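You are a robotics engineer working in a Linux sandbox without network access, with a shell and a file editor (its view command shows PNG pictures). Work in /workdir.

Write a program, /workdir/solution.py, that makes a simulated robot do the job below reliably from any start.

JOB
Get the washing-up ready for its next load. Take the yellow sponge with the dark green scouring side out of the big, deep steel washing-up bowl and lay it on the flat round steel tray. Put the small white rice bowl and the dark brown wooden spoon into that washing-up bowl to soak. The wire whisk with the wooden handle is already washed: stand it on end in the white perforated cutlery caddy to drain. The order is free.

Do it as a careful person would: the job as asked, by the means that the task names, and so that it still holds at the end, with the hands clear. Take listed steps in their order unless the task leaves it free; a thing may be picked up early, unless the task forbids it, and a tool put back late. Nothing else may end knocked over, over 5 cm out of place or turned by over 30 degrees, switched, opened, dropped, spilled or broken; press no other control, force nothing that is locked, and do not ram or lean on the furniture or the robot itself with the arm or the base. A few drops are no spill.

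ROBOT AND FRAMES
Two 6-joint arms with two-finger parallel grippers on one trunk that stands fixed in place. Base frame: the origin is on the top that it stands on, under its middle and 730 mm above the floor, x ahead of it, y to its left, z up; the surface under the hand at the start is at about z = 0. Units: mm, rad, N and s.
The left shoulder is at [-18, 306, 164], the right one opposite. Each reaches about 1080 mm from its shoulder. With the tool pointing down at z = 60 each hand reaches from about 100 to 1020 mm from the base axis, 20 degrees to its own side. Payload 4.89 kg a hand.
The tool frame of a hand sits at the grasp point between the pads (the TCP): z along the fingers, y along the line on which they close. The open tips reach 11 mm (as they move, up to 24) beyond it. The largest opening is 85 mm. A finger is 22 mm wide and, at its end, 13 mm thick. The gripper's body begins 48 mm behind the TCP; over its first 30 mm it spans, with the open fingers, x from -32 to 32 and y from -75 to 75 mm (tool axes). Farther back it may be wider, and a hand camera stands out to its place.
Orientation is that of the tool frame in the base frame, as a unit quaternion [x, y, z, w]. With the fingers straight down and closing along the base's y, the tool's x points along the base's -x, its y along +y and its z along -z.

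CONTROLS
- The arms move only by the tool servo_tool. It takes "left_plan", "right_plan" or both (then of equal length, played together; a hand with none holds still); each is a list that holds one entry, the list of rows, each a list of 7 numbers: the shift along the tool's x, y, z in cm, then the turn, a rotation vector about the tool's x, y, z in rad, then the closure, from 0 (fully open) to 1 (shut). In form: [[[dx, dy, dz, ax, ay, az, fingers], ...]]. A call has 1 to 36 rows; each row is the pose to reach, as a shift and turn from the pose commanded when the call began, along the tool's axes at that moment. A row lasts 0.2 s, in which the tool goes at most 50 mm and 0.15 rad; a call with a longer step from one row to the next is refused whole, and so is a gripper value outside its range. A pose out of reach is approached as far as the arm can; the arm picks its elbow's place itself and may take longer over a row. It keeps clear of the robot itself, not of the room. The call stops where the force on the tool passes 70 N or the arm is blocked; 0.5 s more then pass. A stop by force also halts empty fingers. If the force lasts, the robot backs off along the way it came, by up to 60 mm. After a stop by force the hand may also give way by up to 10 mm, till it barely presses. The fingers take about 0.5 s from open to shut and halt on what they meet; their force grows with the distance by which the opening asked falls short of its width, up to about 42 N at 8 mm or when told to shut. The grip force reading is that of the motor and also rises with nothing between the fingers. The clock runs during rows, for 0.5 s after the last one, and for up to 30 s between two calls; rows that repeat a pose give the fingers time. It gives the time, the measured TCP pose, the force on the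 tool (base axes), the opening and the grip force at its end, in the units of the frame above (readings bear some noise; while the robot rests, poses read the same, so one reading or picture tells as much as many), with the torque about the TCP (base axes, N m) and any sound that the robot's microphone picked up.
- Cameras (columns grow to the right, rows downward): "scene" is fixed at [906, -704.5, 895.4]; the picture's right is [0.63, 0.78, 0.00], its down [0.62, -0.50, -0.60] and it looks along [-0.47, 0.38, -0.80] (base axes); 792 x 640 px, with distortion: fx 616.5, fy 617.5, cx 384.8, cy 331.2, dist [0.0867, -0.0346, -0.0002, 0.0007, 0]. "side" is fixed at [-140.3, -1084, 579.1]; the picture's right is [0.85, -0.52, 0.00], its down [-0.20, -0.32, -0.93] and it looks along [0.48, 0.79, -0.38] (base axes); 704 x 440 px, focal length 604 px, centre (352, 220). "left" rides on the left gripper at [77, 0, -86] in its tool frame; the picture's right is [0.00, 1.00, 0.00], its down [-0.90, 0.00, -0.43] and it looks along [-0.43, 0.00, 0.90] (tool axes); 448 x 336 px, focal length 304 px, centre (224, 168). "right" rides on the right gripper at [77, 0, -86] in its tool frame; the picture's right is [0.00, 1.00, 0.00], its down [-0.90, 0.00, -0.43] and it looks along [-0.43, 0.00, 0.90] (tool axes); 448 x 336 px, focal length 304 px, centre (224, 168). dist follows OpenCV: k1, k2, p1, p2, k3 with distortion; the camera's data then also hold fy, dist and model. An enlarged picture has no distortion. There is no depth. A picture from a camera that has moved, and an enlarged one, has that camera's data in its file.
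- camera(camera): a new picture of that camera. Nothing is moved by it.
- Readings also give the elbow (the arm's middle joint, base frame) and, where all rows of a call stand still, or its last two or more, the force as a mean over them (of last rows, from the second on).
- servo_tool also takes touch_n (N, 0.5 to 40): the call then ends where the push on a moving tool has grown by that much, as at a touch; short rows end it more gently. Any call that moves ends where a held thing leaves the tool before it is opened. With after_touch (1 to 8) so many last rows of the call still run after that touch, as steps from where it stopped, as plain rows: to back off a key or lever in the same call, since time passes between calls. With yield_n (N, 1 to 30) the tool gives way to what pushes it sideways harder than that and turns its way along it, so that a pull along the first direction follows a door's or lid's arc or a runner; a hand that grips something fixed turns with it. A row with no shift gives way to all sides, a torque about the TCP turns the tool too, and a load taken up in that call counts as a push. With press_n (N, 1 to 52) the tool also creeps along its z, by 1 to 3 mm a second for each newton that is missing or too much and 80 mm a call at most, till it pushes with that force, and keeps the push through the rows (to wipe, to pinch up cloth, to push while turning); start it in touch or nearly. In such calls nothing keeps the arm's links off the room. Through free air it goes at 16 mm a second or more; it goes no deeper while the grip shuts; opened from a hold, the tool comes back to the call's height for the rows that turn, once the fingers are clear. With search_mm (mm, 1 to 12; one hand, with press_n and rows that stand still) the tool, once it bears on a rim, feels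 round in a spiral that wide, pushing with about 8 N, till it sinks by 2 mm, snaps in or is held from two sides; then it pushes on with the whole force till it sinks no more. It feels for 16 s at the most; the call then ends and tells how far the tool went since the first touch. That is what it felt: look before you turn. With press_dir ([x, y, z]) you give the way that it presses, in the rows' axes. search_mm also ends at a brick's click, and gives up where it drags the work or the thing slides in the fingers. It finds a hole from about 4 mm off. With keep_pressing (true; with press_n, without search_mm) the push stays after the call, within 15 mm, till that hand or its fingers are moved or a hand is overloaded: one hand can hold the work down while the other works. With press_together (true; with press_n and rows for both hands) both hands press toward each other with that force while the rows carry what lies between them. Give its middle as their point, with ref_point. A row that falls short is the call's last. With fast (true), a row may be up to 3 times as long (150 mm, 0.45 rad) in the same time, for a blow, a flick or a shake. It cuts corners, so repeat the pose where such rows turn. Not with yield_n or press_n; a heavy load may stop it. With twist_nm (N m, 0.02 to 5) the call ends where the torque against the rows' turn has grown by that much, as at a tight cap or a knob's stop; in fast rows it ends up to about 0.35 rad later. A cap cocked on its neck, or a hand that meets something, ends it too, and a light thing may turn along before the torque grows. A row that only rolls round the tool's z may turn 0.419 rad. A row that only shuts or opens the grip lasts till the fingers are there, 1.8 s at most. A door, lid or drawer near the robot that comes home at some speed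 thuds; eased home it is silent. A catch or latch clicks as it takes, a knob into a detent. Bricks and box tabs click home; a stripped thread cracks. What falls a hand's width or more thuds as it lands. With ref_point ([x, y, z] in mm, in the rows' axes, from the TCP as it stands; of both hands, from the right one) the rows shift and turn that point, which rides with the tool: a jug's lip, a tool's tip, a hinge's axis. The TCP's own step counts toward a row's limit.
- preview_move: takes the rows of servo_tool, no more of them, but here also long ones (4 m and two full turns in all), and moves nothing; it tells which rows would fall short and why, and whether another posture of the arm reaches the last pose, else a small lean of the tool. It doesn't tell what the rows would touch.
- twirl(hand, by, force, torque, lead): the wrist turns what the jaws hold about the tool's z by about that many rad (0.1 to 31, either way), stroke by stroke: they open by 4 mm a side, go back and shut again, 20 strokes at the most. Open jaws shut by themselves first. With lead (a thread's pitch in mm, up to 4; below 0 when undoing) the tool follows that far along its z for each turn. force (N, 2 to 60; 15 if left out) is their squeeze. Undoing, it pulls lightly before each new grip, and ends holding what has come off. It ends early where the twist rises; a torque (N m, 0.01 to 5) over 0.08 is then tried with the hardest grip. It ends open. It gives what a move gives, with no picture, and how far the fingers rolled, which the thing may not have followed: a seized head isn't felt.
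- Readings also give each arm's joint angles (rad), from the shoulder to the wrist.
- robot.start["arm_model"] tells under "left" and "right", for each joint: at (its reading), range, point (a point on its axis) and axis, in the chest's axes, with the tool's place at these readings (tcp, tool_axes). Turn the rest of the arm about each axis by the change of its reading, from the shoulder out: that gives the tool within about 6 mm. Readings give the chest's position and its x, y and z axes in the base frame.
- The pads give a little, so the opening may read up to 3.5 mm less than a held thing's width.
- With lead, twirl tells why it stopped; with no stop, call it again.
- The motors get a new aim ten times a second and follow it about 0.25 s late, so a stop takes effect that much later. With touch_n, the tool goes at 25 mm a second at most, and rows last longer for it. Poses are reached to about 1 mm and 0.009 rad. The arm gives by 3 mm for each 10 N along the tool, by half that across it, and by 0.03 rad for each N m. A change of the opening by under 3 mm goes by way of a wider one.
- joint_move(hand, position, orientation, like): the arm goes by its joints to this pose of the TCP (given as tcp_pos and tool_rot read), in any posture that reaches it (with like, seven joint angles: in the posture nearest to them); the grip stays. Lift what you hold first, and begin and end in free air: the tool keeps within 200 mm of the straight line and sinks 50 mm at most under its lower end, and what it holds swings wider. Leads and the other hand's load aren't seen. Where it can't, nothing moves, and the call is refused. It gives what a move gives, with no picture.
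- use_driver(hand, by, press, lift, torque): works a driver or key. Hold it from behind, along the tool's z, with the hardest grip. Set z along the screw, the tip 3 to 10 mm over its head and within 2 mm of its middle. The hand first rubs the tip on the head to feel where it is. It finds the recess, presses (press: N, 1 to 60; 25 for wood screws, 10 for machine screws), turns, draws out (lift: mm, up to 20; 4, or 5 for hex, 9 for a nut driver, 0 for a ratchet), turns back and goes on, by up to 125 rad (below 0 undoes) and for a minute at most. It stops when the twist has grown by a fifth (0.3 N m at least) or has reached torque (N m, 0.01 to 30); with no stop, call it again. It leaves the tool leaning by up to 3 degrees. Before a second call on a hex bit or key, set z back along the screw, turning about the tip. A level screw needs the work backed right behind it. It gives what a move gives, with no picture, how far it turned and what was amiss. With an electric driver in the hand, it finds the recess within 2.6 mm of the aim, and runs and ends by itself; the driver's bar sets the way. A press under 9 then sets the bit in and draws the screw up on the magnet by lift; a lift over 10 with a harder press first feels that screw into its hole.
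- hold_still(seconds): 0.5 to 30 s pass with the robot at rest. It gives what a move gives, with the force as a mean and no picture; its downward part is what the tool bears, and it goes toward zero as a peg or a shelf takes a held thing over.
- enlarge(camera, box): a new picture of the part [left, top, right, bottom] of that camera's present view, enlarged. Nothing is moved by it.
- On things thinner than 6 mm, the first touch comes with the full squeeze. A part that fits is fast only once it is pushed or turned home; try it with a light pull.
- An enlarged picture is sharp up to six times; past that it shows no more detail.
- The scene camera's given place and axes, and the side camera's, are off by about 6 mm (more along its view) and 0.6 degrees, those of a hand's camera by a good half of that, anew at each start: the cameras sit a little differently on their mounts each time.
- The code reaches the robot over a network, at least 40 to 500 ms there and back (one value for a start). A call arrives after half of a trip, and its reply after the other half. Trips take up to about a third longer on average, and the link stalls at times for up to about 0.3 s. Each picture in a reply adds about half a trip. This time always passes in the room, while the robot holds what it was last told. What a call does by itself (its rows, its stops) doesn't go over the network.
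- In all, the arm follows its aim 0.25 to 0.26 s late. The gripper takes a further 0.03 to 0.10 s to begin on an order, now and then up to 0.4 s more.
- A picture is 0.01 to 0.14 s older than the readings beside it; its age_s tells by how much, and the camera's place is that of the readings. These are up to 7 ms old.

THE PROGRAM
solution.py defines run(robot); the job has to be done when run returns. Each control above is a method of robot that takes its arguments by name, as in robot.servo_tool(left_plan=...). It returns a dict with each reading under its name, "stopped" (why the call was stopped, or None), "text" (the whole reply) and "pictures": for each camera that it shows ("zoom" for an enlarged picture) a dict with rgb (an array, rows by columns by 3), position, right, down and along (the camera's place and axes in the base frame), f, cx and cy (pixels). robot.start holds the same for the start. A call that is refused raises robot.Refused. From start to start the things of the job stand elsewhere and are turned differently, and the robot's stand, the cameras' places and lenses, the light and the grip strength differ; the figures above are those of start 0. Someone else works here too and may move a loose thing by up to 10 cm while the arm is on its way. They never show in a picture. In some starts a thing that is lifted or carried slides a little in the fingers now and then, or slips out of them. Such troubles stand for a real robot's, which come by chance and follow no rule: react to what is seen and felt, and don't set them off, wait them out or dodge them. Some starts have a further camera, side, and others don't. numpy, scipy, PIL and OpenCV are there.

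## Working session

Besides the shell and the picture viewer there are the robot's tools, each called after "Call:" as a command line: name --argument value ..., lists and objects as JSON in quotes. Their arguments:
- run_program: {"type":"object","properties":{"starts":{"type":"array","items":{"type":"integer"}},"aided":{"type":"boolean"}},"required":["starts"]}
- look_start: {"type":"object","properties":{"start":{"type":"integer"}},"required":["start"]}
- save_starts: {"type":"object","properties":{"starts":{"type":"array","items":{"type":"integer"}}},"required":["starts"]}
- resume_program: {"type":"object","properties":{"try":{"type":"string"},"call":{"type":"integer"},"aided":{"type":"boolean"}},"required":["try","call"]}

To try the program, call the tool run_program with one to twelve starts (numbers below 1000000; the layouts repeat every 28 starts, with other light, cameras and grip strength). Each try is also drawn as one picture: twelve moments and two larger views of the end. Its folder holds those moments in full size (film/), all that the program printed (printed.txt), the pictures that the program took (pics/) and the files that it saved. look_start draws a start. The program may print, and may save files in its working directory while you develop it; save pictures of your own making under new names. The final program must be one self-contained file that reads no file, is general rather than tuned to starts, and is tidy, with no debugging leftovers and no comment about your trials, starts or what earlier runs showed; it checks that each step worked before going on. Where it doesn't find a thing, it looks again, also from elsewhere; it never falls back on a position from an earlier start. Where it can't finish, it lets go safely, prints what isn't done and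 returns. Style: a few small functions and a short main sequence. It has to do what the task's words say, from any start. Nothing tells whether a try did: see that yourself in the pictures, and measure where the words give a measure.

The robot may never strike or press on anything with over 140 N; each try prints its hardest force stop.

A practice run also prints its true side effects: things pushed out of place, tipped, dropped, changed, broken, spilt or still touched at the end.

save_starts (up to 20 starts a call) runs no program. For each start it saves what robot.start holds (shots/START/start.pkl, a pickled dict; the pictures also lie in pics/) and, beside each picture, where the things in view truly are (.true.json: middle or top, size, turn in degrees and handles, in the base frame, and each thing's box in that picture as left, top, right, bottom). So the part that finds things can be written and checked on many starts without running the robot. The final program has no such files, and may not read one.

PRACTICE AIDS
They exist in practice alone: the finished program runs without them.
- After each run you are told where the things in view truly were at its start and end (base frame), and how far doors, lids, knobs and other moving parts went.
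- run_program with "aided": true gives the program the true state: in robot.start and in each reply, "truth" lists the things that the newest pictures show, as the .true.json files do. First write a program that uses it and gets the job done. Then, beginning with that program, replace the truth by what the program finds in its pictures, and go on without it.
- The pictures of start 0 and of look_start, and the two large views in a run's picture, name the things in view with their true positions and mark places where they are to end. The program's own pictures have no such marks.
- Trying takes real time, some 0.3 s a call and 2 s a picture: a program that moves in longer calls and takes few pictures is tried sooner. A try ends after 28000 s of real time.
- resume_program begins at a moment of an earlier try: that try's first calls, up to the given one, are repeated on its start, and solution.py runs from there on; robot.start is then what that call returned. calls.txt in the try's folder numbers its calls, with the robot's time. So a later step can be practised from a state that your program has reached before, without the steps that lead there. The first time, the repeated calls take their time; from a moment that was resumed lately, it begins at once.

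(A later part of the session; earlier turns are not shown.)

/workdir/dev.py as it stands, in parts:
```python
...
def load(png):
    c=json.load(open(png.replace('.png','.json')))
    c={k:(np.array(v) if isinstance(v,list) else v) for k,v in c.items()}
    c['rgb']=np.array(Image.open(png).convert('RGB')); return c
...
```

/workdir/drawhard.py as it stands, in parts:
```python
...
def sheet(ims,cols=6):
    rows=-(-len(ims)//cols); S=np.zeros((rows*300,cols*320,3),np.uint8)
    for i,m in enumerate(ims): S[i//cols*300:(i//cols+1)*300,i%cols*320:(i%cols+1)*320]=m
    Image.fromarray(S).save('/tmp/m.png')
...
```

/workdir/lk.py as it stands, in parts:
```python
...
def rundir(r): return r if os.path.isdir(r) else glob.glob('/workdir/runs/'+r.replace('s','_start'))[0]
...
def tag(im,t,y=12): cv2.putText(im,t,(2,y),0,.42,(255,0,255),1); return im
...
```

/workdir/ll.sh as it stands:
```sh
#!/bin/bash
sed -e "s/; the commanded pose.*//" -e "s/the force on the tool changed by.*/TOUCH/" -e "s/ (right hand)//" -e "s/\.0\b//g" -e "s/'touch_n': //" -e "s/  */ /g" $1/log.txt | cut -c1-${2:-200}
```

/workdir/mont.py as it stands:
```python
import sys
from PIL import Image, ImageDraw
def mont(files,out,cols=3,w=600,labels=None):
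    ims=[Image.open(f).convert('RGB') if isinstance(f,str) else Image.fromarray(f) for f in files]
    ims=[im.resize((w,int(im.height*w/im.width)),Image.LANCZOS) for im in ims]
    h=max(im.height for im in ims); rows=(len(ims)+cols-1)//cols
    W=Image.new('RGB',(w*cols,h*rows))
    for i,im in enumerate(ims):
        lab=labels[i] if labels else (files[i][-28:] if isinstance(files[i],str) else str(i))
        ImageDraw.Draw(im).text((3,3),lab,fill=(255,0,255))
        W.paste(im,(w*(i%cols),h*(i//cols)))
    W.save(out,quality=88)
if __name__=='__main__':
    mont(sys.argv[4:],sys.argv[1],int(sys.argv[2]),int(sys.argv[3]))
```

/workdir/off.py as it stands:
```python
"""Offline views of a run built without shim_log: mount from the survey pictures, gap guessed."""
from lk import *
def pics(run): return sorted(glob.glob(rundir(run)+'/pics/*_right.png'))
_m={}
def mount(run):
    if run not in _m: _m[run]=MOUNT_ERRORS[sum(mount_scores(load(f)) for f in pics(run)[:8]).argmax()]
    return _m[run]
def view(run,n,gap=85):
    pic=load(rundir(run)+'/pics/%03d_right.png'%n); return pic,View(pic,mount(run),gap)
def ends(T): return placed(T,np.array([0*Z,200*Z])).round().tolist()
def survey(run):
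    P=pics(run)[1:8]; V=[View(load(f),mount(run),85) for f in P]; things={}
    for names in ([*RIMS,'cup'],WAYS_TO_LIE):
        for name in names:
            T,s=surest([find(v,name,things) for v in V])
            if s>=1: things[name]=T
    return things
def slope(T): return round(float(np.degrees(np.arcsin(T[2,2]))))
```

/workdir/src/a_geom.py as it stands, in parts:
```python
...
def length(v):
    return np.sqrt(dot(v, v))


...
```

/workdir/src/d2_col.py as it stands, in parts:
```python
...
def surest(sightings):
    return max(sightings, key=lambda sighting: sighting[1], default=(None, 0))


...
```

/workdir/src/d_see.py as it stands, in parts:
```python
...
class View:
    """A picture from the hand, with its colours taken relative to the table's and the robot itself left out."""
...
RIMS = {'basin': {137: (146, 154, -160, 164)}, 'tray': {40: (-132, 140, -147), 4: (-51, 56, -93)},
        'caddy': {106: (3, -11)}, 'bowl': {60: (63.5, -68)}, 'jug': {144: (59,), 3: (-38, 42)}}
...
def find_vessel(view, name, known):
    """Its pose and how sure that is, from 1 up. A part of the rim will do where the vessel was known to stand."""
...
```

Call:
run_program --starts '[1028,1031,1032,1036,1043,1044,1046,1047]'

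```text
start 1028: the program ran to its end; ended at 443 s after 143 calls; force stops 0; side effects: none; picture: runs/050_start1028/film.png
truly, at the start (base frame, mm): scouring sponge middle [645.0, -421.0, 41.0]; round steel tray top [585.0, -100.0, 3.0], turned -90.0 degrees; rice bowl middle [80.0, -211.0, 31.0], turned -144.0 degrees; steel washing bowl top [595.0, -427.0, 3.0], turned -90.0 degrees; wooden eating spoon middle [225.0, -89.0, 4.0], turned -91.0 degrees; wire egg whisk middle [291.0, -44.0, 9.0], turned -78.0 degrees; steel washing bowl middle [595.0, -407.0, 69.0], turned -90.0 degrees; plastic cup middle [400.0, -650.0, 56.0], turned -90.0 degrees; cutlery caddy middle [219.0, -378.0, 54.0], turned 52.0 degrees; round steel tray middle [585.0, -100.0, 20.0], turned -90.0 degrees; measuring jug middle [500.0, 220.0, 73.0], turned 60.0 degrees
truly, at the end (base frame, mm): scouring sponge middle [597.0, -103.0, 24.0]; round steel tray top [585.0, -100.0, 3.0], turned -90.0 degrees; rice bowl middle [567.0, -387.0, 35.0], turned 165.0 degrees; steel washing bowl top [595.0, -427.0, 3.0], turned -90.0 degrees; wooden eating spoon middle [643.0, -439.0, 8.0], turned -135.0 degrees; wire egg whisk middle [291.0, -44.0, 9.0], turned -78.0 degrees; steel washing bowl middle [595.0, -407.0, 69.0], turned -90.0 degrees; spray bottle trigger middle [198.0, 542.0, 225.0], turned to -0.0 degrees (shut 0.0, open 20.0); plastic cup middle [400.0, -650.0, 56.0], turned -90.0 degrees; lid middle [595.0, 355.0, 282.0], turned 90.0 degrees; spray bottle middle [230.0, 560.0, 135.0], turned 30.0 degrees
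truly, parts that move: spray bottle trigger turns from 0 (shut) to 20 (open) degrees: -0 at the start, -0 to -0 on the way, -0 at the end
spoon: test drop
spoon: test drop
spoon: the spoon has moved
spoon: test drop
All done.

start 1031: the program ran to its end; ended at 831 s after 265 calls; force stops 0; side effects: none; picture: runs/050_start1031/film.png
truly, at the start (base frame, mm): scouring sponge middle [645.0, -521.0, 41.0]; round steel tray top [585.0, -200.0, 3.0], turned -90.0 degrees; rice bowl middle [102.0, -134.0, 31.0], turned 99.0 degrees; steel washing bowl top [595.0, -527.0, 3.0], turned -90.0 degrees; wooden eating spoon middle [319.0, -176.0, 4.0], turned -89.0 degrees; wire egg whisk middle [386.0, -211.0, 9.0], turned 77.0 degrees; cutlery caddy top [267.0, -485.0, 2.0], turned -99.0 degrees; measuring jug middle [500.0, 120.0, 73.0], turned 60.0 degrees; olive oil bottle middle [595.0, 255.0, 144.0], turned 90.0 degrees; cutlery caddy middle [266.0, -490.0, 54.0], turned -100.0 degrees
truly, at the end (base frame, mm): scouring sponge middle [598.0, -203.0, 24.0]; round steel tray top [585.0, -200.0, 3.0], turned -90.0 degrees; rice bowl middle [596.0, -519.0, 35.0], turned 19.0 degrees; steel washing bowl top [607.0, -552.0, 3.0], turned -90.0 degrees; wooden eating spoon middle [536.0, -378.0, 3.0], turned -163.0 degrees; wire egg whisk middle [386.0, -211.0, 9.0], turned 77.0 degrees; cutlery caddy top [267.0, -485.0, 2.0], turned -99.0 degrees
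spoon: test drop
spoon: test drop
spoon: there is no room to move the spoon
spoon: the basin is nowhere to be seen
spoon: the basin is nowhere to be seen
spoon: the basin is nowhere to be seen
Not done: spoon

start 1032: the program ran to its end; ended at 552 s after 169 calls; force stops 0; side effects: none; picture: runs/050_start1032/film.png
truly, at the start (base frame, mm): scouring sponge middle [645.0, -521.0, 41.0]; round steel tray top [585.0, -200.0, 3.0], turned -90.0 degrees; rice bowl middle [71.0, -169.0, 31.0], turned 19.0 degrees; steel washing bowl top [595.0, -527.0, 3.0], turned -90.0 degrees; wooden eating spoon middle [300.0, -230.0, 4.0], turned -90.0 degrees; wire egg whisk middle [357.0, -170.0, 9.0], turned 78.0 degrees; cutlery caddy top [309.0, -437.0, 2.0], turned 47.0 degrees; steel washing bowl middle [595.0, -507.0, 69.0], turned -90.0 degrees; lid middle [595.0, 255.0, 282.0], turned 90.0 degrees; measuring jug middle [500.0, 120.0, 73.0], turned 60.0 degrees; round steel tray middle [585.0, -200.0, 20.0], turned -90.0 degrees; plastic cup middle [400.0, -750.0, 56.0], turned -90.0 degrees; olive oil bottle middle [595.0, 255.0, 144.0], turned 90.0 degrees; mug middle [780.0, 82.0, 48.0], turned -90.0 degrees; cutlery caddy middle [312.0, -433.0, 54.0], turned 46.0 degrees
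truly, at the end (base frame, mm): scouring sponge middle [600.0, -205.0, 24.0]; round steel tray top [585.0, -200.0, 3.0], turned -90.0 degrees; rice bowl middle [578.0, -489.0, 35.0], turned -50.0 degrees; steel washing bowl top [595.0, -527.0, 3.0], turned -90.0 degrees; wooden eating spoon middle [632.0, -556.0, 7.0], turned 45.0 degrees; wire egg whisk middle [357.0, -170.0, 9.0], turned 78.0 degrees; cutlery caddy top [309.0, -437.0, 2.0], turned 47.0 degrees; steel washing bowl middle [595.0, -507.0, 69.0], turned -90.0 degrees; spray bottle trigger middle [198.0, 442.0, 225.0], turned to -0.0 degrees (shut 0.0, open 20.0); cutlery caddy middle [312.0, -433.0, 54.0], turned 46.0 degrees; round steel tray middle [585.0, -200.0, 20.0], turned -90.0 degrees; spray bottle middle [230.0, 460.0, 135.0], turned 30.0 degrees; plastic cup middle [400.0, -750.0, 56.0], turned -90.0 degrees; lid middle [595.0, 255.0, 282.0], turned 90.0 degrees
truly, parts that move: spray bottle trigger turns from 0 (shut) to 20 (open) degrees: -0 at the start, -0 to -0 on the way, -0 at the end
spoon: test drop
spoon: the spoon has moved
spoon: test drop
spoon: the spoon has moved
spoon: test drop
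All done.

start 1036: the program ran to its end; ended at 546 s after 154 calls; force stops 0; side effects: none; picture: runs/050_start1036/film.png
truly, at the start (base frame, mm): scouring sponge middle [645.0, -521.0, 41.0]; round steel tray top [585.0, -200.0, 3.0], turned -90.0 degrees; rice bowl middle [65.0, -146.0, 31.0], turned -167.0 degrees; steel washing bowl top [595.0, -527.0, 3.0], turned -90.0 degrees; wooden eating spoon middle [255.0, -431.0, 4.0], turned 45.0 degrees; wire egg whisk middle [388.0, -246.0, 9.0], turned -90.0 degrees; cutlery caddy top [302.0, -214.0, 2.0], turned 68.0 degrees; plastic cup middle [400.0, -750.0, 56.0], turned -90.0 degrees; measuring jug middle [500.0, 120.0, 73.0], turned 60.0 degrees; lid middle [595.0, 255.0, 282.0], turned 90.0 degrees; steel washing bowl middle [595.0, -507.0, 69.0], turned -90.0 degrees; cutlery caddy middle [304.0, -209.0, 54.0], turned 66.0 degrees; round steel tray middle [585.0, -200.0, 20.0], turned -90.0 degrees; olive oil bottle middle [595.0, 255.0, 144.0], turned 90.0 degrees
truly, at the end (base frame, mm): scouring sponge middle [599.0, -207.0, 24.0]; round steel tray top [585.0, -200.0, 3.0], turned -90.0 degrees; rice bowl middle [575.0, -477.0, 35.0], turned 115.0 degrees; steel washing bowl top [595.0, -525.0, 3.0], turned -90.0 degrees; wooden eating spoon middle [625.0, -569.0, 8.0], turned 28.0 degrees; wire egg whisk middle [388.0, -246.0, 9.0], turned -90.0 degrees; cutlery caddy top [302.0, -214.0, 2.0], turned 67.0 degrees; steel washing bowl middle [595.0, -505.0, 69.0], turned -90.0 degrees; spray bottle trigger middle [198.0, 442.0, 225.0], turned to -0.0 degrees (shut 0.0, open 20.0); plastic cup middle [400.0, -750.0, 56.0], turned -90.0 degrees; spray bottle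 middle [230.0, 460.0, 135.0], turned 30.0 degrees; lid middle [595.0, 255.0, 282.0], turned 90.0 degrees
truly, parts that move: spray bottle trigger turns from 0 (shut) to 20 (open) degrees: -0 at the start, -0 to -0 on the way, -0 at the end
spoon: test drop
spoon: the spoon has moved
spoon: the spoon has moved
spoon: test drop
spoon: test drop
All done.

start 1043: the program ran to its end; ended at 759 s after 263 calls; force stops 0; side effects: none; picture: runs/050_start1043/film.png
truly, at the start (base frame, mm): scouring sponge middle [645.0, -421.0, 41.0]; round steel tray top [585.0, -100.0, 3.0], turned -90.0 degrees; rice bowl middle [19.0, -241.0, 31.0], turned 88.0 degrees; steel washing bowl top [595.0, -427.0, 3.0], turned -90.0 degrees; wooden eating spoon middle [322.0, -226.0, 4.0], turned 148.0 degrees; wire egg whisk middle [163.0, -89.0, 9.0], turned -90.0 degrees; cutlery caddy top [256.0, -389.0, 2.0], turned 45.0 degrees; cutlery caddy middle [259.0, -386.0, 54.0], turned 44.0 degrees; plastic cup middle [400.0, -650.0, 56.0], turned -90.0 degrees; steel washing bowl middle [595.0, -407.0, 69.0], turned -90.0 degrees; lid middle [595.0, 355.0, 282.0], turned 90.0 degrees
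truly, at the end (base frame, mm): scouring sponge middle [602.0, -104.0, 24.0]; round steel tray top [585.0, -100.0, 3.0], turned -90.0 degrees; rice bowl middle [585.0, -411.0, 35.0], turned 22.0 degrees; steel washing bowl top [595.0, -427.0, 3.0], turned -90.0 degrees; wooden eating spoon middle [633.0, -371.0, 7.0], turned 154.0 degrees; wire egg whisk middle [163.0, -89.0, 9.0], turned -90.0 degrees; cutlery caddy top [256.0, -389.0, 2.0], turned 45.0 degrees; lid middle [595.0, 355.0, 282.0], turned 90.0 degrees; spray bottle middle [230.0, 560.0, 135.0], turned 30.0 degrees
spoon: test drop
spoon: the spoon has moved
spoon: test drop
spoon: the spoon has moved
spoon: the spoon has moved
spoon: the spoon has moved
spoon: test drop
spoon: the spoon is nowhere to be seen
spoon: the basin is nowhere to be seen
Not done: spoon

start 1044: the program ran to its end; ended at 1123 s after 344 calls; force stops 0; side effects: none; picture: runs/050_start1044/film.png
truly, at the start (base frame, mm): scouring sponge middle [645.0, -421.0, 41.0]; round steel tray top [712.0, -62.0, 3.0], turned 84.0 degrees; rice bowl middle [130.0, -239.0, 31.0], turned 119.0 degrees; steel washing bowl top [595.0, -427.0, 3.0], turned -90.0 degrees; wooden eating spoon middle [349.0, -57.0, 4.0], turned -89.0 degrees; wire egg whisk middle [476.0, -43.0, 9.0], turned -117.0 degrees; lid middle [595.0, 355.0, 282.0], turned 90.0 degrees; plastic cup middle [400.0, -650.0, 56.0], turned -90.0 degrees; measuring jug middle [500.0, 220.0, 73.0], turned 60.0 degrees; steel washing bowl middle [595.0, -407.0, 69.0], turned -90.0 degrees; chopping board middle [515.0, -893.0, 160.0], turned 0.0 degrees
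truly, at the end (base frame, mm): scouring sponge middle [728.0, -63.0, 24.0]; round steel tray top [714.0, -59.0, 3.0], turned 84.0 degrees; rice bowl middle [582.0, -419.0, 35.0], turned 80.0 degrees; steel washing bowl top [595.0, -427.0, 3.0], turned -90.0 degrees; wooden eating spoon middle [639.0, -359.0, 7.0], turned -31.0 degrees; wire egg whisk middle [481.0, -48.0, 10.0], turned -117.0 degrees; spray bottle trigger middle [198.0, 542.0, 225.0], turned to -0.0 degrees (shut 0.0, open 20.0); lid middle [595.0, 355.0, 282.0], turned 90.0 degrees; spray bottle middle [230.0, 560.0, 135.0], turned 30.0 degrees
truly, parts that move: spray bottle trigger turns from 0 (shut) to 20 (open) degrees: -0 at the start, -0 to -0 on the way, -0 at the end
bowl: the bowl has moved
spoon: test drop
spoon: the spoon has moved
spoon: the spoon has moved
spoon: the spoon has moved
spoon: the spoon has moved
spoon: test drop
spoon: the fingers missed the spoon
spoon: the fingers missed the spoon
spoon: the fingers missed the spoon
spoon: test drop
spoon: the spoon is nowhere to be seen
spoon: the spoon is nowhere to be seen
Not done: spoon

start 1046: the program ran to its end; ended at 503 s after 169 calls; force stops 0; side effects: none; picture: runs/050_start1046/film.png
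truly, at the start (base frame, mm): scouring sponge middle [645.0, -421.0, 41.0]; round steel tray top [585.0, -100.0, 3.0], turned -90.0 degrees; rice bowl middle [227.0, -324.0, 31.0], turned -178.0 degrees; steel washing bowl top [595.0, -427.0, 3.0], turned -90.0 degrees; wooden eating spoon middle [300.0, -130.0, 4.0], turned -90.0 degrees; wire egg whisk middle [395.0, -368.0, 9.0], turned -85.0 degrees; cutlery caddy top [308.0, -476.0, 2.0], turned 111.0 degrees; plastic cup middle [400.0, -650.0, 56.0], turned -90.0 degrees; chopping board middle [515.0, -893.0, 160.0], turned 0.0 degrees; chopping board middle [525.0, -893.0, 160.0], turned 0.0 degrees; steel washing bowl middle [595.0, -407.0, 69.0], turned -90.0 degrees; cutlery caddy middle [306.0, -471.0, 54.0], turned 110.0 degrees; round steel tray middle [585.0, -100.0, 20.0], turned -90.0 degrees; measuring jug middle [500.0, 220.0, 73.0], turned 60.0 degrees; lid middle [595.0, 355.0, 282.0], turned 90.0 degrees
truly, at the end (base frame, mm): scouring sponge middle [603.0, -104.0, 24.0]; round steel tray top [586.0, -100.0, 3.0], turned -90.0 degrees; rice bowl middle [575.0, -407.0, 35.0], turned -171.0 degrees; steel washing bowl top [595.0, -427.0, 3.0], turned -90.0 degrees; wooden eating spoon middle [659.0, -411.0, 8.0], turned -92.0 degrees; wire egg whisk middle [395.0, -368.0, 9.0], turned -85.0 degrees; cutlery caddy top [308.0, -476.0, 2.0], turned 111.0 degrees; steel washing bowl middle [595.0, -407.0, 69.0], turned -90.0 degrees; spray bottle trigger middle [198.0, 542.0, 225.0], turned to -0.0 degrees (shut 0.0, open 20.0); lid middle [595.0, 355.0, 282.0], turned 90.0 degrees; spray bottle middle [230.0, 560.0, 135.0], turned 30.0 degrees; plastic cup middle [400.0, -650.0, 56.0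], turned -90.0 degrees; cutlery caddy middle [306.0, -471.0, 54.0], turned 110.0 degrees
truly, parts that move: spray bottle trigger turns from 0 (shut) to 20 (open) degrees: -0 at the start, -0 to -0 on the way, -0 at the end
spoon: test drop
spoon: test drop
spoon: the spoon has moved
spoon: test drop
spoon: the spoon has moved
All done.

start 1047: the program ran to its end; ended at 609 s after 192 calls; force stops 0; side effects: none; picture: runs/050_start1047/film.png
truly, at the start (base frame, mm): scouring sponge middle [595.0, -471.0, 41.0]; round steel tray top [535.0, -150.0, 3.0], turned -90.0 degrees; rice bowl middle [72.0, -158.0, 31.0], turned -113.0 degrees; steel washing bowl top [545.0, -477.0, 3.0], turned -90.0 degrees; wooden eating spoon middle [250.0, -180.0, 4.0], turned -90.0 degrees; wire egg whisk middle [298.0, -187.0, 9.0], turned -91.0 degrees; cutlery caddy top [299.0, -445.0, 2.0], turned 11.0 degrees; cutlery caddy middle [304.0, -444.0, 54.0], turned 10.0 degrees; plastic cup middle [350.0, -700.0, 56.0], turned -90.0 degrees; steel washing bowl middle [545.0, -457.0, 69.0], turned -90.0 degrees; measuring jug middle [450.0, 170.0, 73.0], turned 60.0 degrees
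truly, at the end (base frame, mm): scouring sponge middle [550.0, -155.0, 24.0]; round steel tray top [535.0, -150.0, 3.0], turned -90.0 degrees; rice bowl middle [526.0, -436.0, 35.0], turned -178.0 degrees; steel washing bowl top [545.0, -477.0, 3.0], turned -90.0 degrees; wooden eating spoon middle [595.0, -497.0, 7.0], turned -135.0 degrees; wire egg whisk middle [298.0, -187.0, 9.0], turned -91.0 degrees; cutlery caddy top [299.0, -445.0, 2.0], turned 11.0 degrees; steel washing bowl middle [545.0, -457.0, 69.0], turned -90.0 degrees; cutlery caddy middle [304.0, -444.0, 54.0], turned 10.0 degrees; plastic cup middle [350.0, -700.0, 56.0], turned -90.0 degrees
spoon: test drop
spoon: the spoon has moved
spoon: the spoon has moved
spoon: the spoon has moved
spoon: the spoon has moved
spoon: test drop
spoon: test drop
All done.
```

```bash
cd /workdir && ./ll.sh runs/050_start1031 130 | awk '/DROP/{p=1} p' | grep -v "^ [0-9]" | grep -v "see \(tray\|caddy\|whisk\)" | awk '/DROP 2/{p=1} p' | head -70
```

```text
** DROP 2 [ 526. -332. 0.]
!! RETRY in advance test drop
== recover
== advance spoon False
== locate basin
 PIC 24 [ 590. -507. 448.] mount [ 5 2 -5]
 see basin 1.1 [596, -510, 0] yaw 0
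== locate spoon
 PIC 25 [ 488. -337. 350.] mount [ 5 2 -5]
 see spoon 0 
 PIC 26 [ 594. -514. 321.] mount [ 5 2 -5]
 see spoon 0 
 PIC 27 [ 420. -356. 319.] mount [ 5 2 -5]
 see spoon 1.7 [537, -373, 24] yaw -160 slope -12
 PLAN plan_drag spoon inf None 22.1s
 PLAN plan_carry spoon inf None 0.3s
!! RETRY in advance there is no room to move the spoon
== recover
== advance spoon True
== locate basin
 PIC 28 [ 593. -514. 447.] mount [ 5 2 -5]
 see basin 1.2 [596, -508, 0] yaw 0
== locate spoon
 PIC 29 [ 489. -245. 314.] mount [ 5 2 -5]
 see spoon 1.8 [539, -378, 16] yaw -163 slope -7
 PLAN plan_drag spoon inf None 23.1s
 PLAN plan_carry spoon inf None 0.4s
== make_room spoon
== locate basin
 PIC 30 [ 601. -512. 447.] mount [ 5 2 -5]
 see basin 1.2 [596, -508, 0] yaw 0
== locate tray
 PIC 31 [ 578. -204. 408.] mount [ 5 2 -5]
 see spoon 2.2 [536, -369, 34] yaw -158 slope -18
== locate caddy
 PIC 32 [ 265. -490. 365.] mount [ 5 2 -5]
== locate basin
 PIC 33 [ 595. -509. 449.] mount [ 5 2 -5]
 see basin 0.6 [606, -532, 0] yaw 0
 PIC 34 [ 716. -580. 437.] mount [ 5 2 -5]
 see basin 0.7 [618, -540, 0] yaw 0
 PIC 35 [ 623. -527. 437.] mount [ 5 2 -5]
 see basin 0.8 [608, -534, 0] yaw 0
 PIC 36 [ 626. -635. 440.] mount [ 5 2 -5]
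 see basin 0.8 [608, -536, 0] yaw 0
 PIC 37 [ 632. -275. 406.] mount [ 5 2 -5]
 see basin 0.5 [608, -532, 0] yaw 0
 see spoon 2.4 [540, -374, 31] yaw -160 slope -15
 PIC 38 [ 570. -738. 436.] mount [ 5 2 -5]
 see basin 0.6 [608, -538, 0] yaw 0
 PIC 39 [ 428. -373. 439.] mount [ 5 2 -5]
 see basin 0.6 [606, -532, 0] yaw 0
 see spoon 4.4 [538, -379, 3] yaw -163 slope 0
 PIC 40 [ 434. -664. 450.] mount [ 5 2 -5]
 see basin 0.4 [596, -536, 0] yaw 0
 PIC 41 [ 826. -465. 444.] mount [ 5 2 -5]
 see basin 0.3 [612, -528, 0] yaw 0
 PIC 42 [ 668. -352. 438.] mount [ 5 2 -5]
 see basin 0.4 [600, -288, 0] yaw 0
 see spoon 4.6 [542, -377, 3] yaw -163 slope -0
 PIC 43 [ 830. -662. 449.] mount [ 5 2 -5]
 see basin 0.3 [634, -552, 0] yaw 0
 PIC 44 [ 431. -268. 445.] mount [ 5 2 -5]
 see basin 0.3 [574, -218, 0] yaw 0
 see spoon 1 [538, -378, 3] yaw -164 slope 0
 PIC 45 [ 830. -262. 448.] mount [ 5 2 -5]
 see basin 0.3 [616, -216, 0] yaw 0
 PIC 46 [ 230. -276. 408.] mount [ 5 2 -5]
 see basin 0.3 [600, -528, 0] yaw 0
 see spoon 5.3 [537, -379, 3] yaw -164 slope 0
```

```bash
cd /workdir && for s in 1031 1043 1044 1047; do echo $s; ./ll.sh runs/050_start$s 130 | awk '/^== locate basin/{p=1;next} p&&/see basin/{printf "%s ",$3; p=0}'; echo; done; for d in runs/047_*; do ./ll.sh $d 130 | awk '/^== locate basin/{p=1;next} p&&/see basin/{printf "%s ",$3; p=0}'; echo; done
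```

```text
1031
1.2 1.1 1.1 1.1 1.2 1.2 0.6 0.8 0.7 
1043
1.9 1.7 1.7 1.7 1.8 1.7 2 2 1.9 1.5 0.2 
1044
2 2 1.8 1.9 1.9 1.9 1.9 2 1.9 1.9 2 2 1.9 1.8 1.8 
1047
1.9 1.8 1.9 1.7 1.8 1.8 1.9 1.8 2 1.8 
1.5 1.3 1.4 1.4 1.4 1.4 1.2 1.3 0.9 
2 2.1 2.1 2 2 1.8 1.7 1.9 1.9 1.9 2 
2 2.1 2.1 2.1 2 2 1.8 
1.6 1.5 1.4 2 2 1.4 1.3 1.4 
2.1 2 2 2 2 1.9 2 1.9 
2 2 1.9 2.1 2 2 2 1.9 1.9 1.8 1.9 1.8 1.8 
2 2.1 2.2 2.2 2.2 1.9 2.1 1.3 0.8 2 
1.8 1.9 1.8 1.9 1.9 1.6 1.7 0.8 1.6 1.6 
2.1 2.2 2.2 2.1 2.1 
2.1 2 2.1 2 
```

```bash
cd /workdir && export OMP_NUM_THREADS=1 OPENBLAS_NUM_THREADS=1 && nproc && cat runs/048_start1031/printed.txt | head -3; ls runs/048_start1031; cat > rimstat.py <<'EOF'
from off import *
from multiprocessing import Pool
def one(run):
    P=pics(run)[1:8]; V=[View(load(f),mount(run),85) for f in P]; out={}
    for name in RIMS:
        S=[find_vessel(v,name,None) for v in V]; T,s=surest(S)
        near=[x[1] for x in S if length((x[0]-T)[:2,3])<15]; far=[x[1] for x in S if length((x[0]-T)[:2,3])>=15]
        out[name]=(s,len([x for x in near if x>=1]),max(far,default=0),T[:2,3])
    return run,out
if __name__=='__main__':
    runs=sorted(sum((glob.glob(f'runs/{r}_*') for r in sys.argv[1:]),[]))
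    with Pool(4) as p: R=p.map(one,runs)
    import pickle; pickle.dump(R,open('/tmp/rimstat.pkl','wb'))
    for name in RIMS:
        best=sorted((o[name][0],r[-4:]) for r,o in R); far=sorted(((o[name][2],r[-4:]) for r,o in R),reverse=True)
        print(name,'lowest best',' '.join('%.2f(%s)'%b for b in best[:6]),'median %.2f'%best[len(best)//2][0],'| highest false',' '.join('%.2f(%s)'%b for b in far[:4]))
EOF
time python3 rimstat.py 041 042 048 049
```

```text
1
All done.
calls.txt
film
film.png
pics
printed.txt
solution.py
basin lowest best 1.26(1044) 1.30(1039) 1.33(1006) 1.37(1030) 1.38(1045) 1.38(1041) median 1.53 | highest false 0.49(1031) 0.49(1014) 0.48(1042) 0.47(1004)
tray lowest best 1.87(1005) 1.88(1016) 1.96(1037) 1.96(1031) 1.97(1044) 1.98(1008) median 2.14 | highest false 0.46(1011) 0.41(1014) 0.40(1004) 0.39(1047)
caddy lowest best 1.43(1015) 1.46(1039) 1.50(1043) 1.51(1022) 1.52(1040) 1.53(1000) median 1.65 | highest false 0.91(1044) 0.83(1024) 0.81(1037) 0.81(1005)
bowl lowest best 1.48(1045) 1.58(1031) 1.59(1017) 1.60(1024) 1.61(1022) 1.62(1003) median 1.78 | highest false 0.82(1046) 0.82(1024) 0.81(1018) 0.81(1037)
jug lowest best 1.52(1045) 1.56(1016) 1.57(1020) 1.58(1038) 1.59(1028) 1.59(1006) median 1.65 | highest false 0.83(1003) 0.82(1017) 0.81(1029) 0.81(1001)
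real	2m37.418s
user	4m12.541s
sys	0m53.127s
```

```bash
cd /workdir && python3 mont.py /tmp/m.jpg 3 448 runs/048_start1031/pics/004_right.png runs/048_start1031/pics/022_right.png runs/048_start1032/pics/022_right.png; ls runs/048_start1031/pics | head -30 | tr '\n' ' '
```

```text
000_left.json 000_left.png 000_right.json 000_right.png 000_scene.json 000_scene.png 000_side.json 000_side.png 004_right.json 004_right.png 006_right.json 006_right.png 009_right.json 009_right.png 011_right.json 011_right.png 014_right.json 014_right.png 016_right.json 016_right.png 019_right.json 019_right.png 022_right.json 022_right.png 024_right.json 024_right.png 031_right.json 031_right.png 049_right.json 049_right.png 
```

View /tmp/m.jpg

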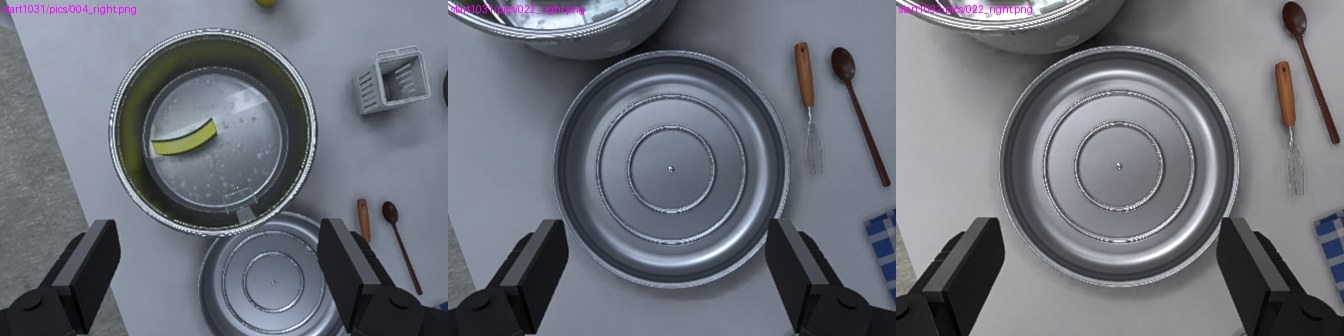

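```bash
cd /workdir && export OMP_NUM_THREADS=1 OPENBLAS_NUM_THREADS=1 && ./ll.sh runs/050_start1043 130 | awk '/DROP 3/{p=1} p' | grep -v "^ [0-9]" | grep -v "see spoon 0\|PIC" | head -40; cat > rimstat2.py <<'EOF'
from off import *
import pickle
R=pickle.load(open('/tmp/rimstat.pkl','rb')); far={n:[] for n in ('basin','tray')}; near={n:[] for n in far}
for run,o in R:
    for f in pics(run)[8:]:
        pic=load(f)
        if pic['position'][2]<290 or pic['along'][2]>-0.85: continue
        v=View(pic,mount(run),85)
        for name in far:
            T,s=find_vessel(v,name,None); tagn=run[-4:]+':'+f[-13:-10]
            if length(T[:2,3]-o[name][3])>40: far[name].append((s,tagn))
            elif length(v.eye[:2]-o[name][3])<30 and v.eye[2]>390: near[name].append((s,tagn))
for name in far:
    print(name,len(far[name]),'false',['%.2f %s'%x for x in sorted(far[name],reverse=True)[:6]]); print('   true',len(near[name]),['%.2f %s'%x for x in sorted(near[name])[:12]])
EOF
time python3 rimstat2.py
```

```text
** DROP 3 [ 612. -410. 80.]
!! RETRY in advance test drop
== recover
== advance spoon True
== locate basin
 see basin 1.5 [596, -408, 0] yaw 0
 see spoon 10.4 [600, -403, 60] yaw 116 slope 0
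== locate spoon
 see spoon 7.6 [599, -405, 60] yaw 116 slope 0
 PLAN plan_carry spoon 446 ([22, 0, 95], 28, 'skew', 0, 2, 'tilt', 0, [647, -371, 123]) 2.3s
== take spoon
== confirm spoon
 see spoon 1.8 [600, -406, 60] yaw 116 slope -0
== confirm spoon
== put
== locate spoon
 see basin 1.1 [598, -410, 0] yaw 0
 see basin 1.2 [596, -408, 0] yaw 0
 see caddy 1.7 [262, -394, 0] yaw 48
 see tray 2 [590, -104, 0] yaw 0
 see tray 2.3 [588, -102, 0] yaw 0
 see caddy 2.2 [258, -394, 0] yaw 42
 see caddy 2 [256, -394, 0] yaw 42
 see tray 1.9 [590, -102, 0] yaw 0
 see tray 1.2 [584, -100, 0] yaw 0
 see caddy 1.4 [260, -390, 0] yaw 48
 see tray 1.8 [588, -100, 0] yaw 0
!! RETRY in locate the spoon is nowhere to be seen
!! RETRY in advance the spoon is nowhere to be seen
== recover
== advance spoon True
== locate basin
 see basin 0.2 [526, -362, 0] yaw 0
 see caddy 2 [260, -392, 0] yaw 42
 see basin 0.3 [602, -104, 0] yaw 0
 see tray 2.3 [590, -104, 0] yaw 0
 see basin 0.2 [166, -808, 0] yaw 0
 see basin 0.3 [522, -124, 0] yaw 0
 see basin 0.3 [570, -88, 0] yaw 0
 see tray 1.9 [588, -102, 0] yaw 0
basin 484 false ['0.36 1003:026', '0.33 1042:302', '0.33 1024:022', '0.33 1037:023', '0.32 1018:262', '0.32 1009:023']
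   true 145 ['0.61 1045:084', '0.64 1045:051', '0.65 1008:055', '0.83 1031:080', '0.87 1041:096', '0.87 1001:052', '0.88 1008:083', '0.89 1041:069', '0.89 1041:051', '0.90 1031:052', '0.91 1001:079', '0.95 1035:079']
tray 554 false ['0.65 1029:076', '0.64 1042:115', '0.64 1004:078', '0.63 1032:078', '0.62 1011:077', '0.62 1042:220']
   true 50 ['1.37 1045:022', '1.48 1042:209', '1.59 1015:022', '1.62 1031:022', '1.65 1013:022', '1.68 1008:025', '1.69 1035:022', '1.69 1041:022', '1.70 1039:022', '1.70 1001:022', '1.71 1014:022', '1.72 1030:022']
real	6m20.331s
user	5m25.308s
sys	1m3.058s
```

```bash
cd /workdir && export OMP_NUM_THREADS=1 OPENBLAS_NUM_THREADS=1 && ./ll.sh runs/050_start1043 170 | awk '/DROP 3/{p=1} p' | awk '/RETRY in locate the spoon/{p=1} p' | grep -v "see " | head -50; python3 mont.py /tmp/m.jpg 3 448 runs/049_start1045/pics/084_right.png runs/041_start1008/pics/055_right.png runs/048_start1032/pics/051_right.png
```

```text
!! RETRY in locate the spoon is nowhere to be seen
!! RETRY in advance the spoon is nowhere to be seen
== recover
 678 3 [65, 22.8, 397.2] F [0.5, -0.1, -0.1] gap 85.3 0 
== advance spoon True
== locate basin
 679.1 25 [65, 22.7, 397.1] F [-0.3, -0.4, -0.4] gap 85.3 0 
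 680.3 25 [65, 22.7, 397.1] F [0, -0.6, 0.6] gap 85.3 0.1 
 681.5 22 [65, 22.7, 397.1] F [-1, 0.1, 0.6] gap 85.3 0 
 682.7 20 [65, 22.7, 397.1] F [-0.2, 0, -0.6] gap 85.3 0 
 683.8 24 [65, 22.7, 397.1] F [-0.3, -0.4, -0.2] gap 85.3 0.1 
 685 30 [65, 22.7, 397.1] F [0.2, 0.7, 0.6] gap 85.3 0.1 
 686.2 20 [65, 22.7, 397.1] F [0.3, 0.5, 0] gap 85.3 0.1 
 687.3 30 [65, 22.7, 397.2] F [0.6, 1, -0.3] gap 85.3 0.1 
 688.5 21 [65, 22.7, 397.1] F [-0.5, -0.4, -0.3] gap 85.3 0.1 
 689.7 27 [65, 22.7, 397.2] F [0.4, -0.2, 0.1] gap 85.3 0.1 
 690.9 18 [65, 22.7, 397.1] F [0.9, 1.1, 0.5] gap 85.3 0.1 
 692 15 [65, 22.7, 397.1] F [-0.7, -0.3, 0.4] gap 85.3 0.1 
 693.2 27 [65, 22.7, 397.1] F [-0.6, -0.7, 0.5] gap 85.3 0 
 696.8 14 [205.8, -281.9, 324.5] F [-0.8, -0.1, 0.8] gap 85.3 0.1 
 PIC 67 [ 207. -292. 440.] mount [-1 0 1]
 702.9 18 [597.2, 38.7, 339.3] F [0.5, -0.4, 1.2] gap 85.3 0 
 PIC 68 [610. 7. 450.] mount [-1 0 1]
 710.2 24 [293.4, -533.9, 323.2] F [0.1, 0, 0] gap 85.3 0.1 
 PIC 69 [ 287. -540. 438.] mount [-1 0 1]
 715.9 16 [195.7, -156.4, 340.1] F [-0.2, -0.1, 1.4] gap 85.3 0 
 PIC 70 [ 208. -188. 451.] mount [-1 0 1]
 720.6 11 [395.1, 43.4, 336.1] F [0.5, -0.6, 0.3] gap 85.3 0 
 PIC 71 [407. 11. 447.] mount [-1 0 1]
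 725.9 14 [778.6, 29.5, 341.1] F [0.3, 0.9, 0] gap 85.3 0.1 
 PIC 72 [807. 12. 452.] mount [-1 0 1]
 732.6 22 [174.2, 4.2, 340.7] F [0, 0.6, 0.4] gap 85.3 0.2 
 PIC 73 [207. 8. 452.] mount [-1 0 1]
 741.2 30 [-103.2, -256.3, 295.5] F [-0.2, 0, 1.1] gap 85.3 0.1 
 PIC 74 [-113. -244. 410.] mount [-1 0 1]
 748.6 23 [5.8, -153.6, 338.8] F [-0.4, -0.2, -0.6] gap 85.3 0 
 PIC 75 [ 7. -187. 450.] mount [-1 0 1]
 753.4 11 [79.6, -75.1, 320.4] F [0.3, 1.2, 0.3] gap 85.3 0 
 PIC 76 [ 130. -135. 407.] mount [-1 0 1]
!! RETRY in locate the basin is nowhere to be seen
!! RETRY in advance the basin is nowhere to be seen
== recover
 756.4 3 [79, -75, 341.2] F [0, 0.1, 0.6] gap 85.3 0.1 
 758.5 7 [78.7, -74.6, 441.3] F [0, -1.3, -0.5] gap 85.3 0 Traceback (most recent call last):
  File "/workdir/mont.py", line 14, in <module>
    mont(sys.argv[4:],sys.argv[1],int(sys.argv[2]),int(sys.argv[3]))
    ~~~~^^^^^^^^^^^^^^^^^^^^^^^^^^^^^^^^^^^^^^^^^^^^^^^^^^^^^^^^^^^^
  File "/workdir/mont.py", line 4, in mont
    ims=[Image.open(f).convert('RGB') if isinstance(f,str) else Image.fromarray(f) for f in files]
         ~~~~~~~~~~^^^
    fp = builtins.open(filename, "rb")
FileNotFoundError: [Errno 2] No such file or directory: 'runs/048_start1032/pics/051_right.png'
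```

View /tmp/m.jpg

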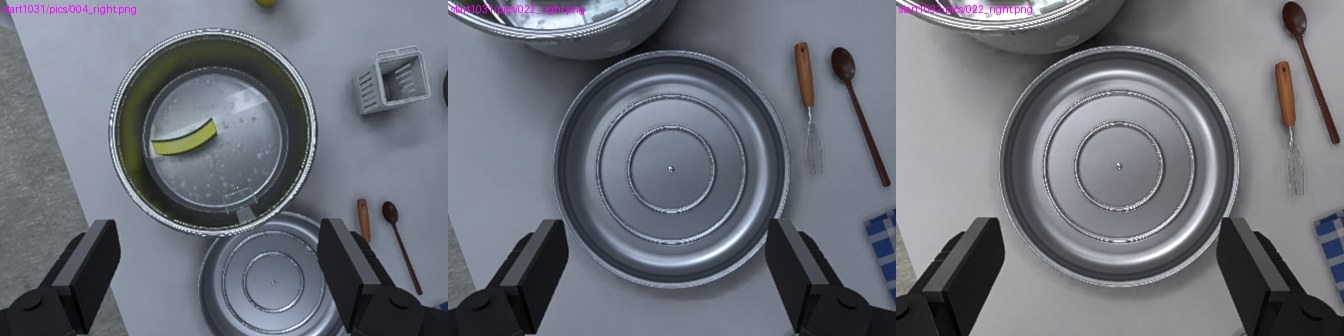

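```bash
cd /workdir && export OMP_NUM_THREADS=1 OPENBLAS_NUM_THREADS=1 && cat > t6.py <<'EOF'
from off import *
ims=[]
for run,n in (('049s1045',84),('041s1008',55),('048s1031',80)):
    pic,v=view(run,n); T,s=find_vessel(v,'basin',None); im=pic['rgb'].copy(); ims.append(tag(im,'%s %.2f'%(run,s)))
    print(run,mount(run),pic['f'],[ (dz,round(float(find_vessel(View(pic,mount(run)+(0,0,dz),85),'basin',None)[1]),2)) for dz in (-9,-6,-3,0,3,6,9)])
    print('   tray',[ (dz,round(float(find_vessel(View(view(run,22)[0],mount(run)+(0,0,dz),85),'tray',None)[1]),2)) for dz in (-9,-6,-3,0,3,6,9)]) if os.path.exists(rundir(run)+'/pics/022_right.png') else 0
sheet(ims,3)
EOF
python3 t6.py
```

```text
049s1045 [ 2 -1 -4] 303.5 [(-9, 1.01), (-6, 1.34), (-3, 1.04), (0, 0.61), (3, 0.72), (6, 0.72), (9, 0.68)]
   tray [(-9, 1.95), (-6, 1.91), (-3, 1.67), (0, 1.37), (3, 0.76), (6, 0.32), (9, 0.31)]
041s1008 [-3 -2  9] 303.5 [(-9, 0.64), (-6, 1.1), (-3, 1.01), (0, 0.65), (3, 0.52), (6, 0.58), (9, 0.64)]
048s1031 [ 5  2 -5] 303.5 [(-9, 0.73), (-6, 1.08), (-3, 1.31), (0, 0.83), (3, 0.63), (6, 0.74), (9, 0.73)]
   tray [(-9, 1.77), (-6, 2.01), (-3, 1.93), (0, 1.62), (3, 1.09), (6, 0.41), (9, 0.34)]
```

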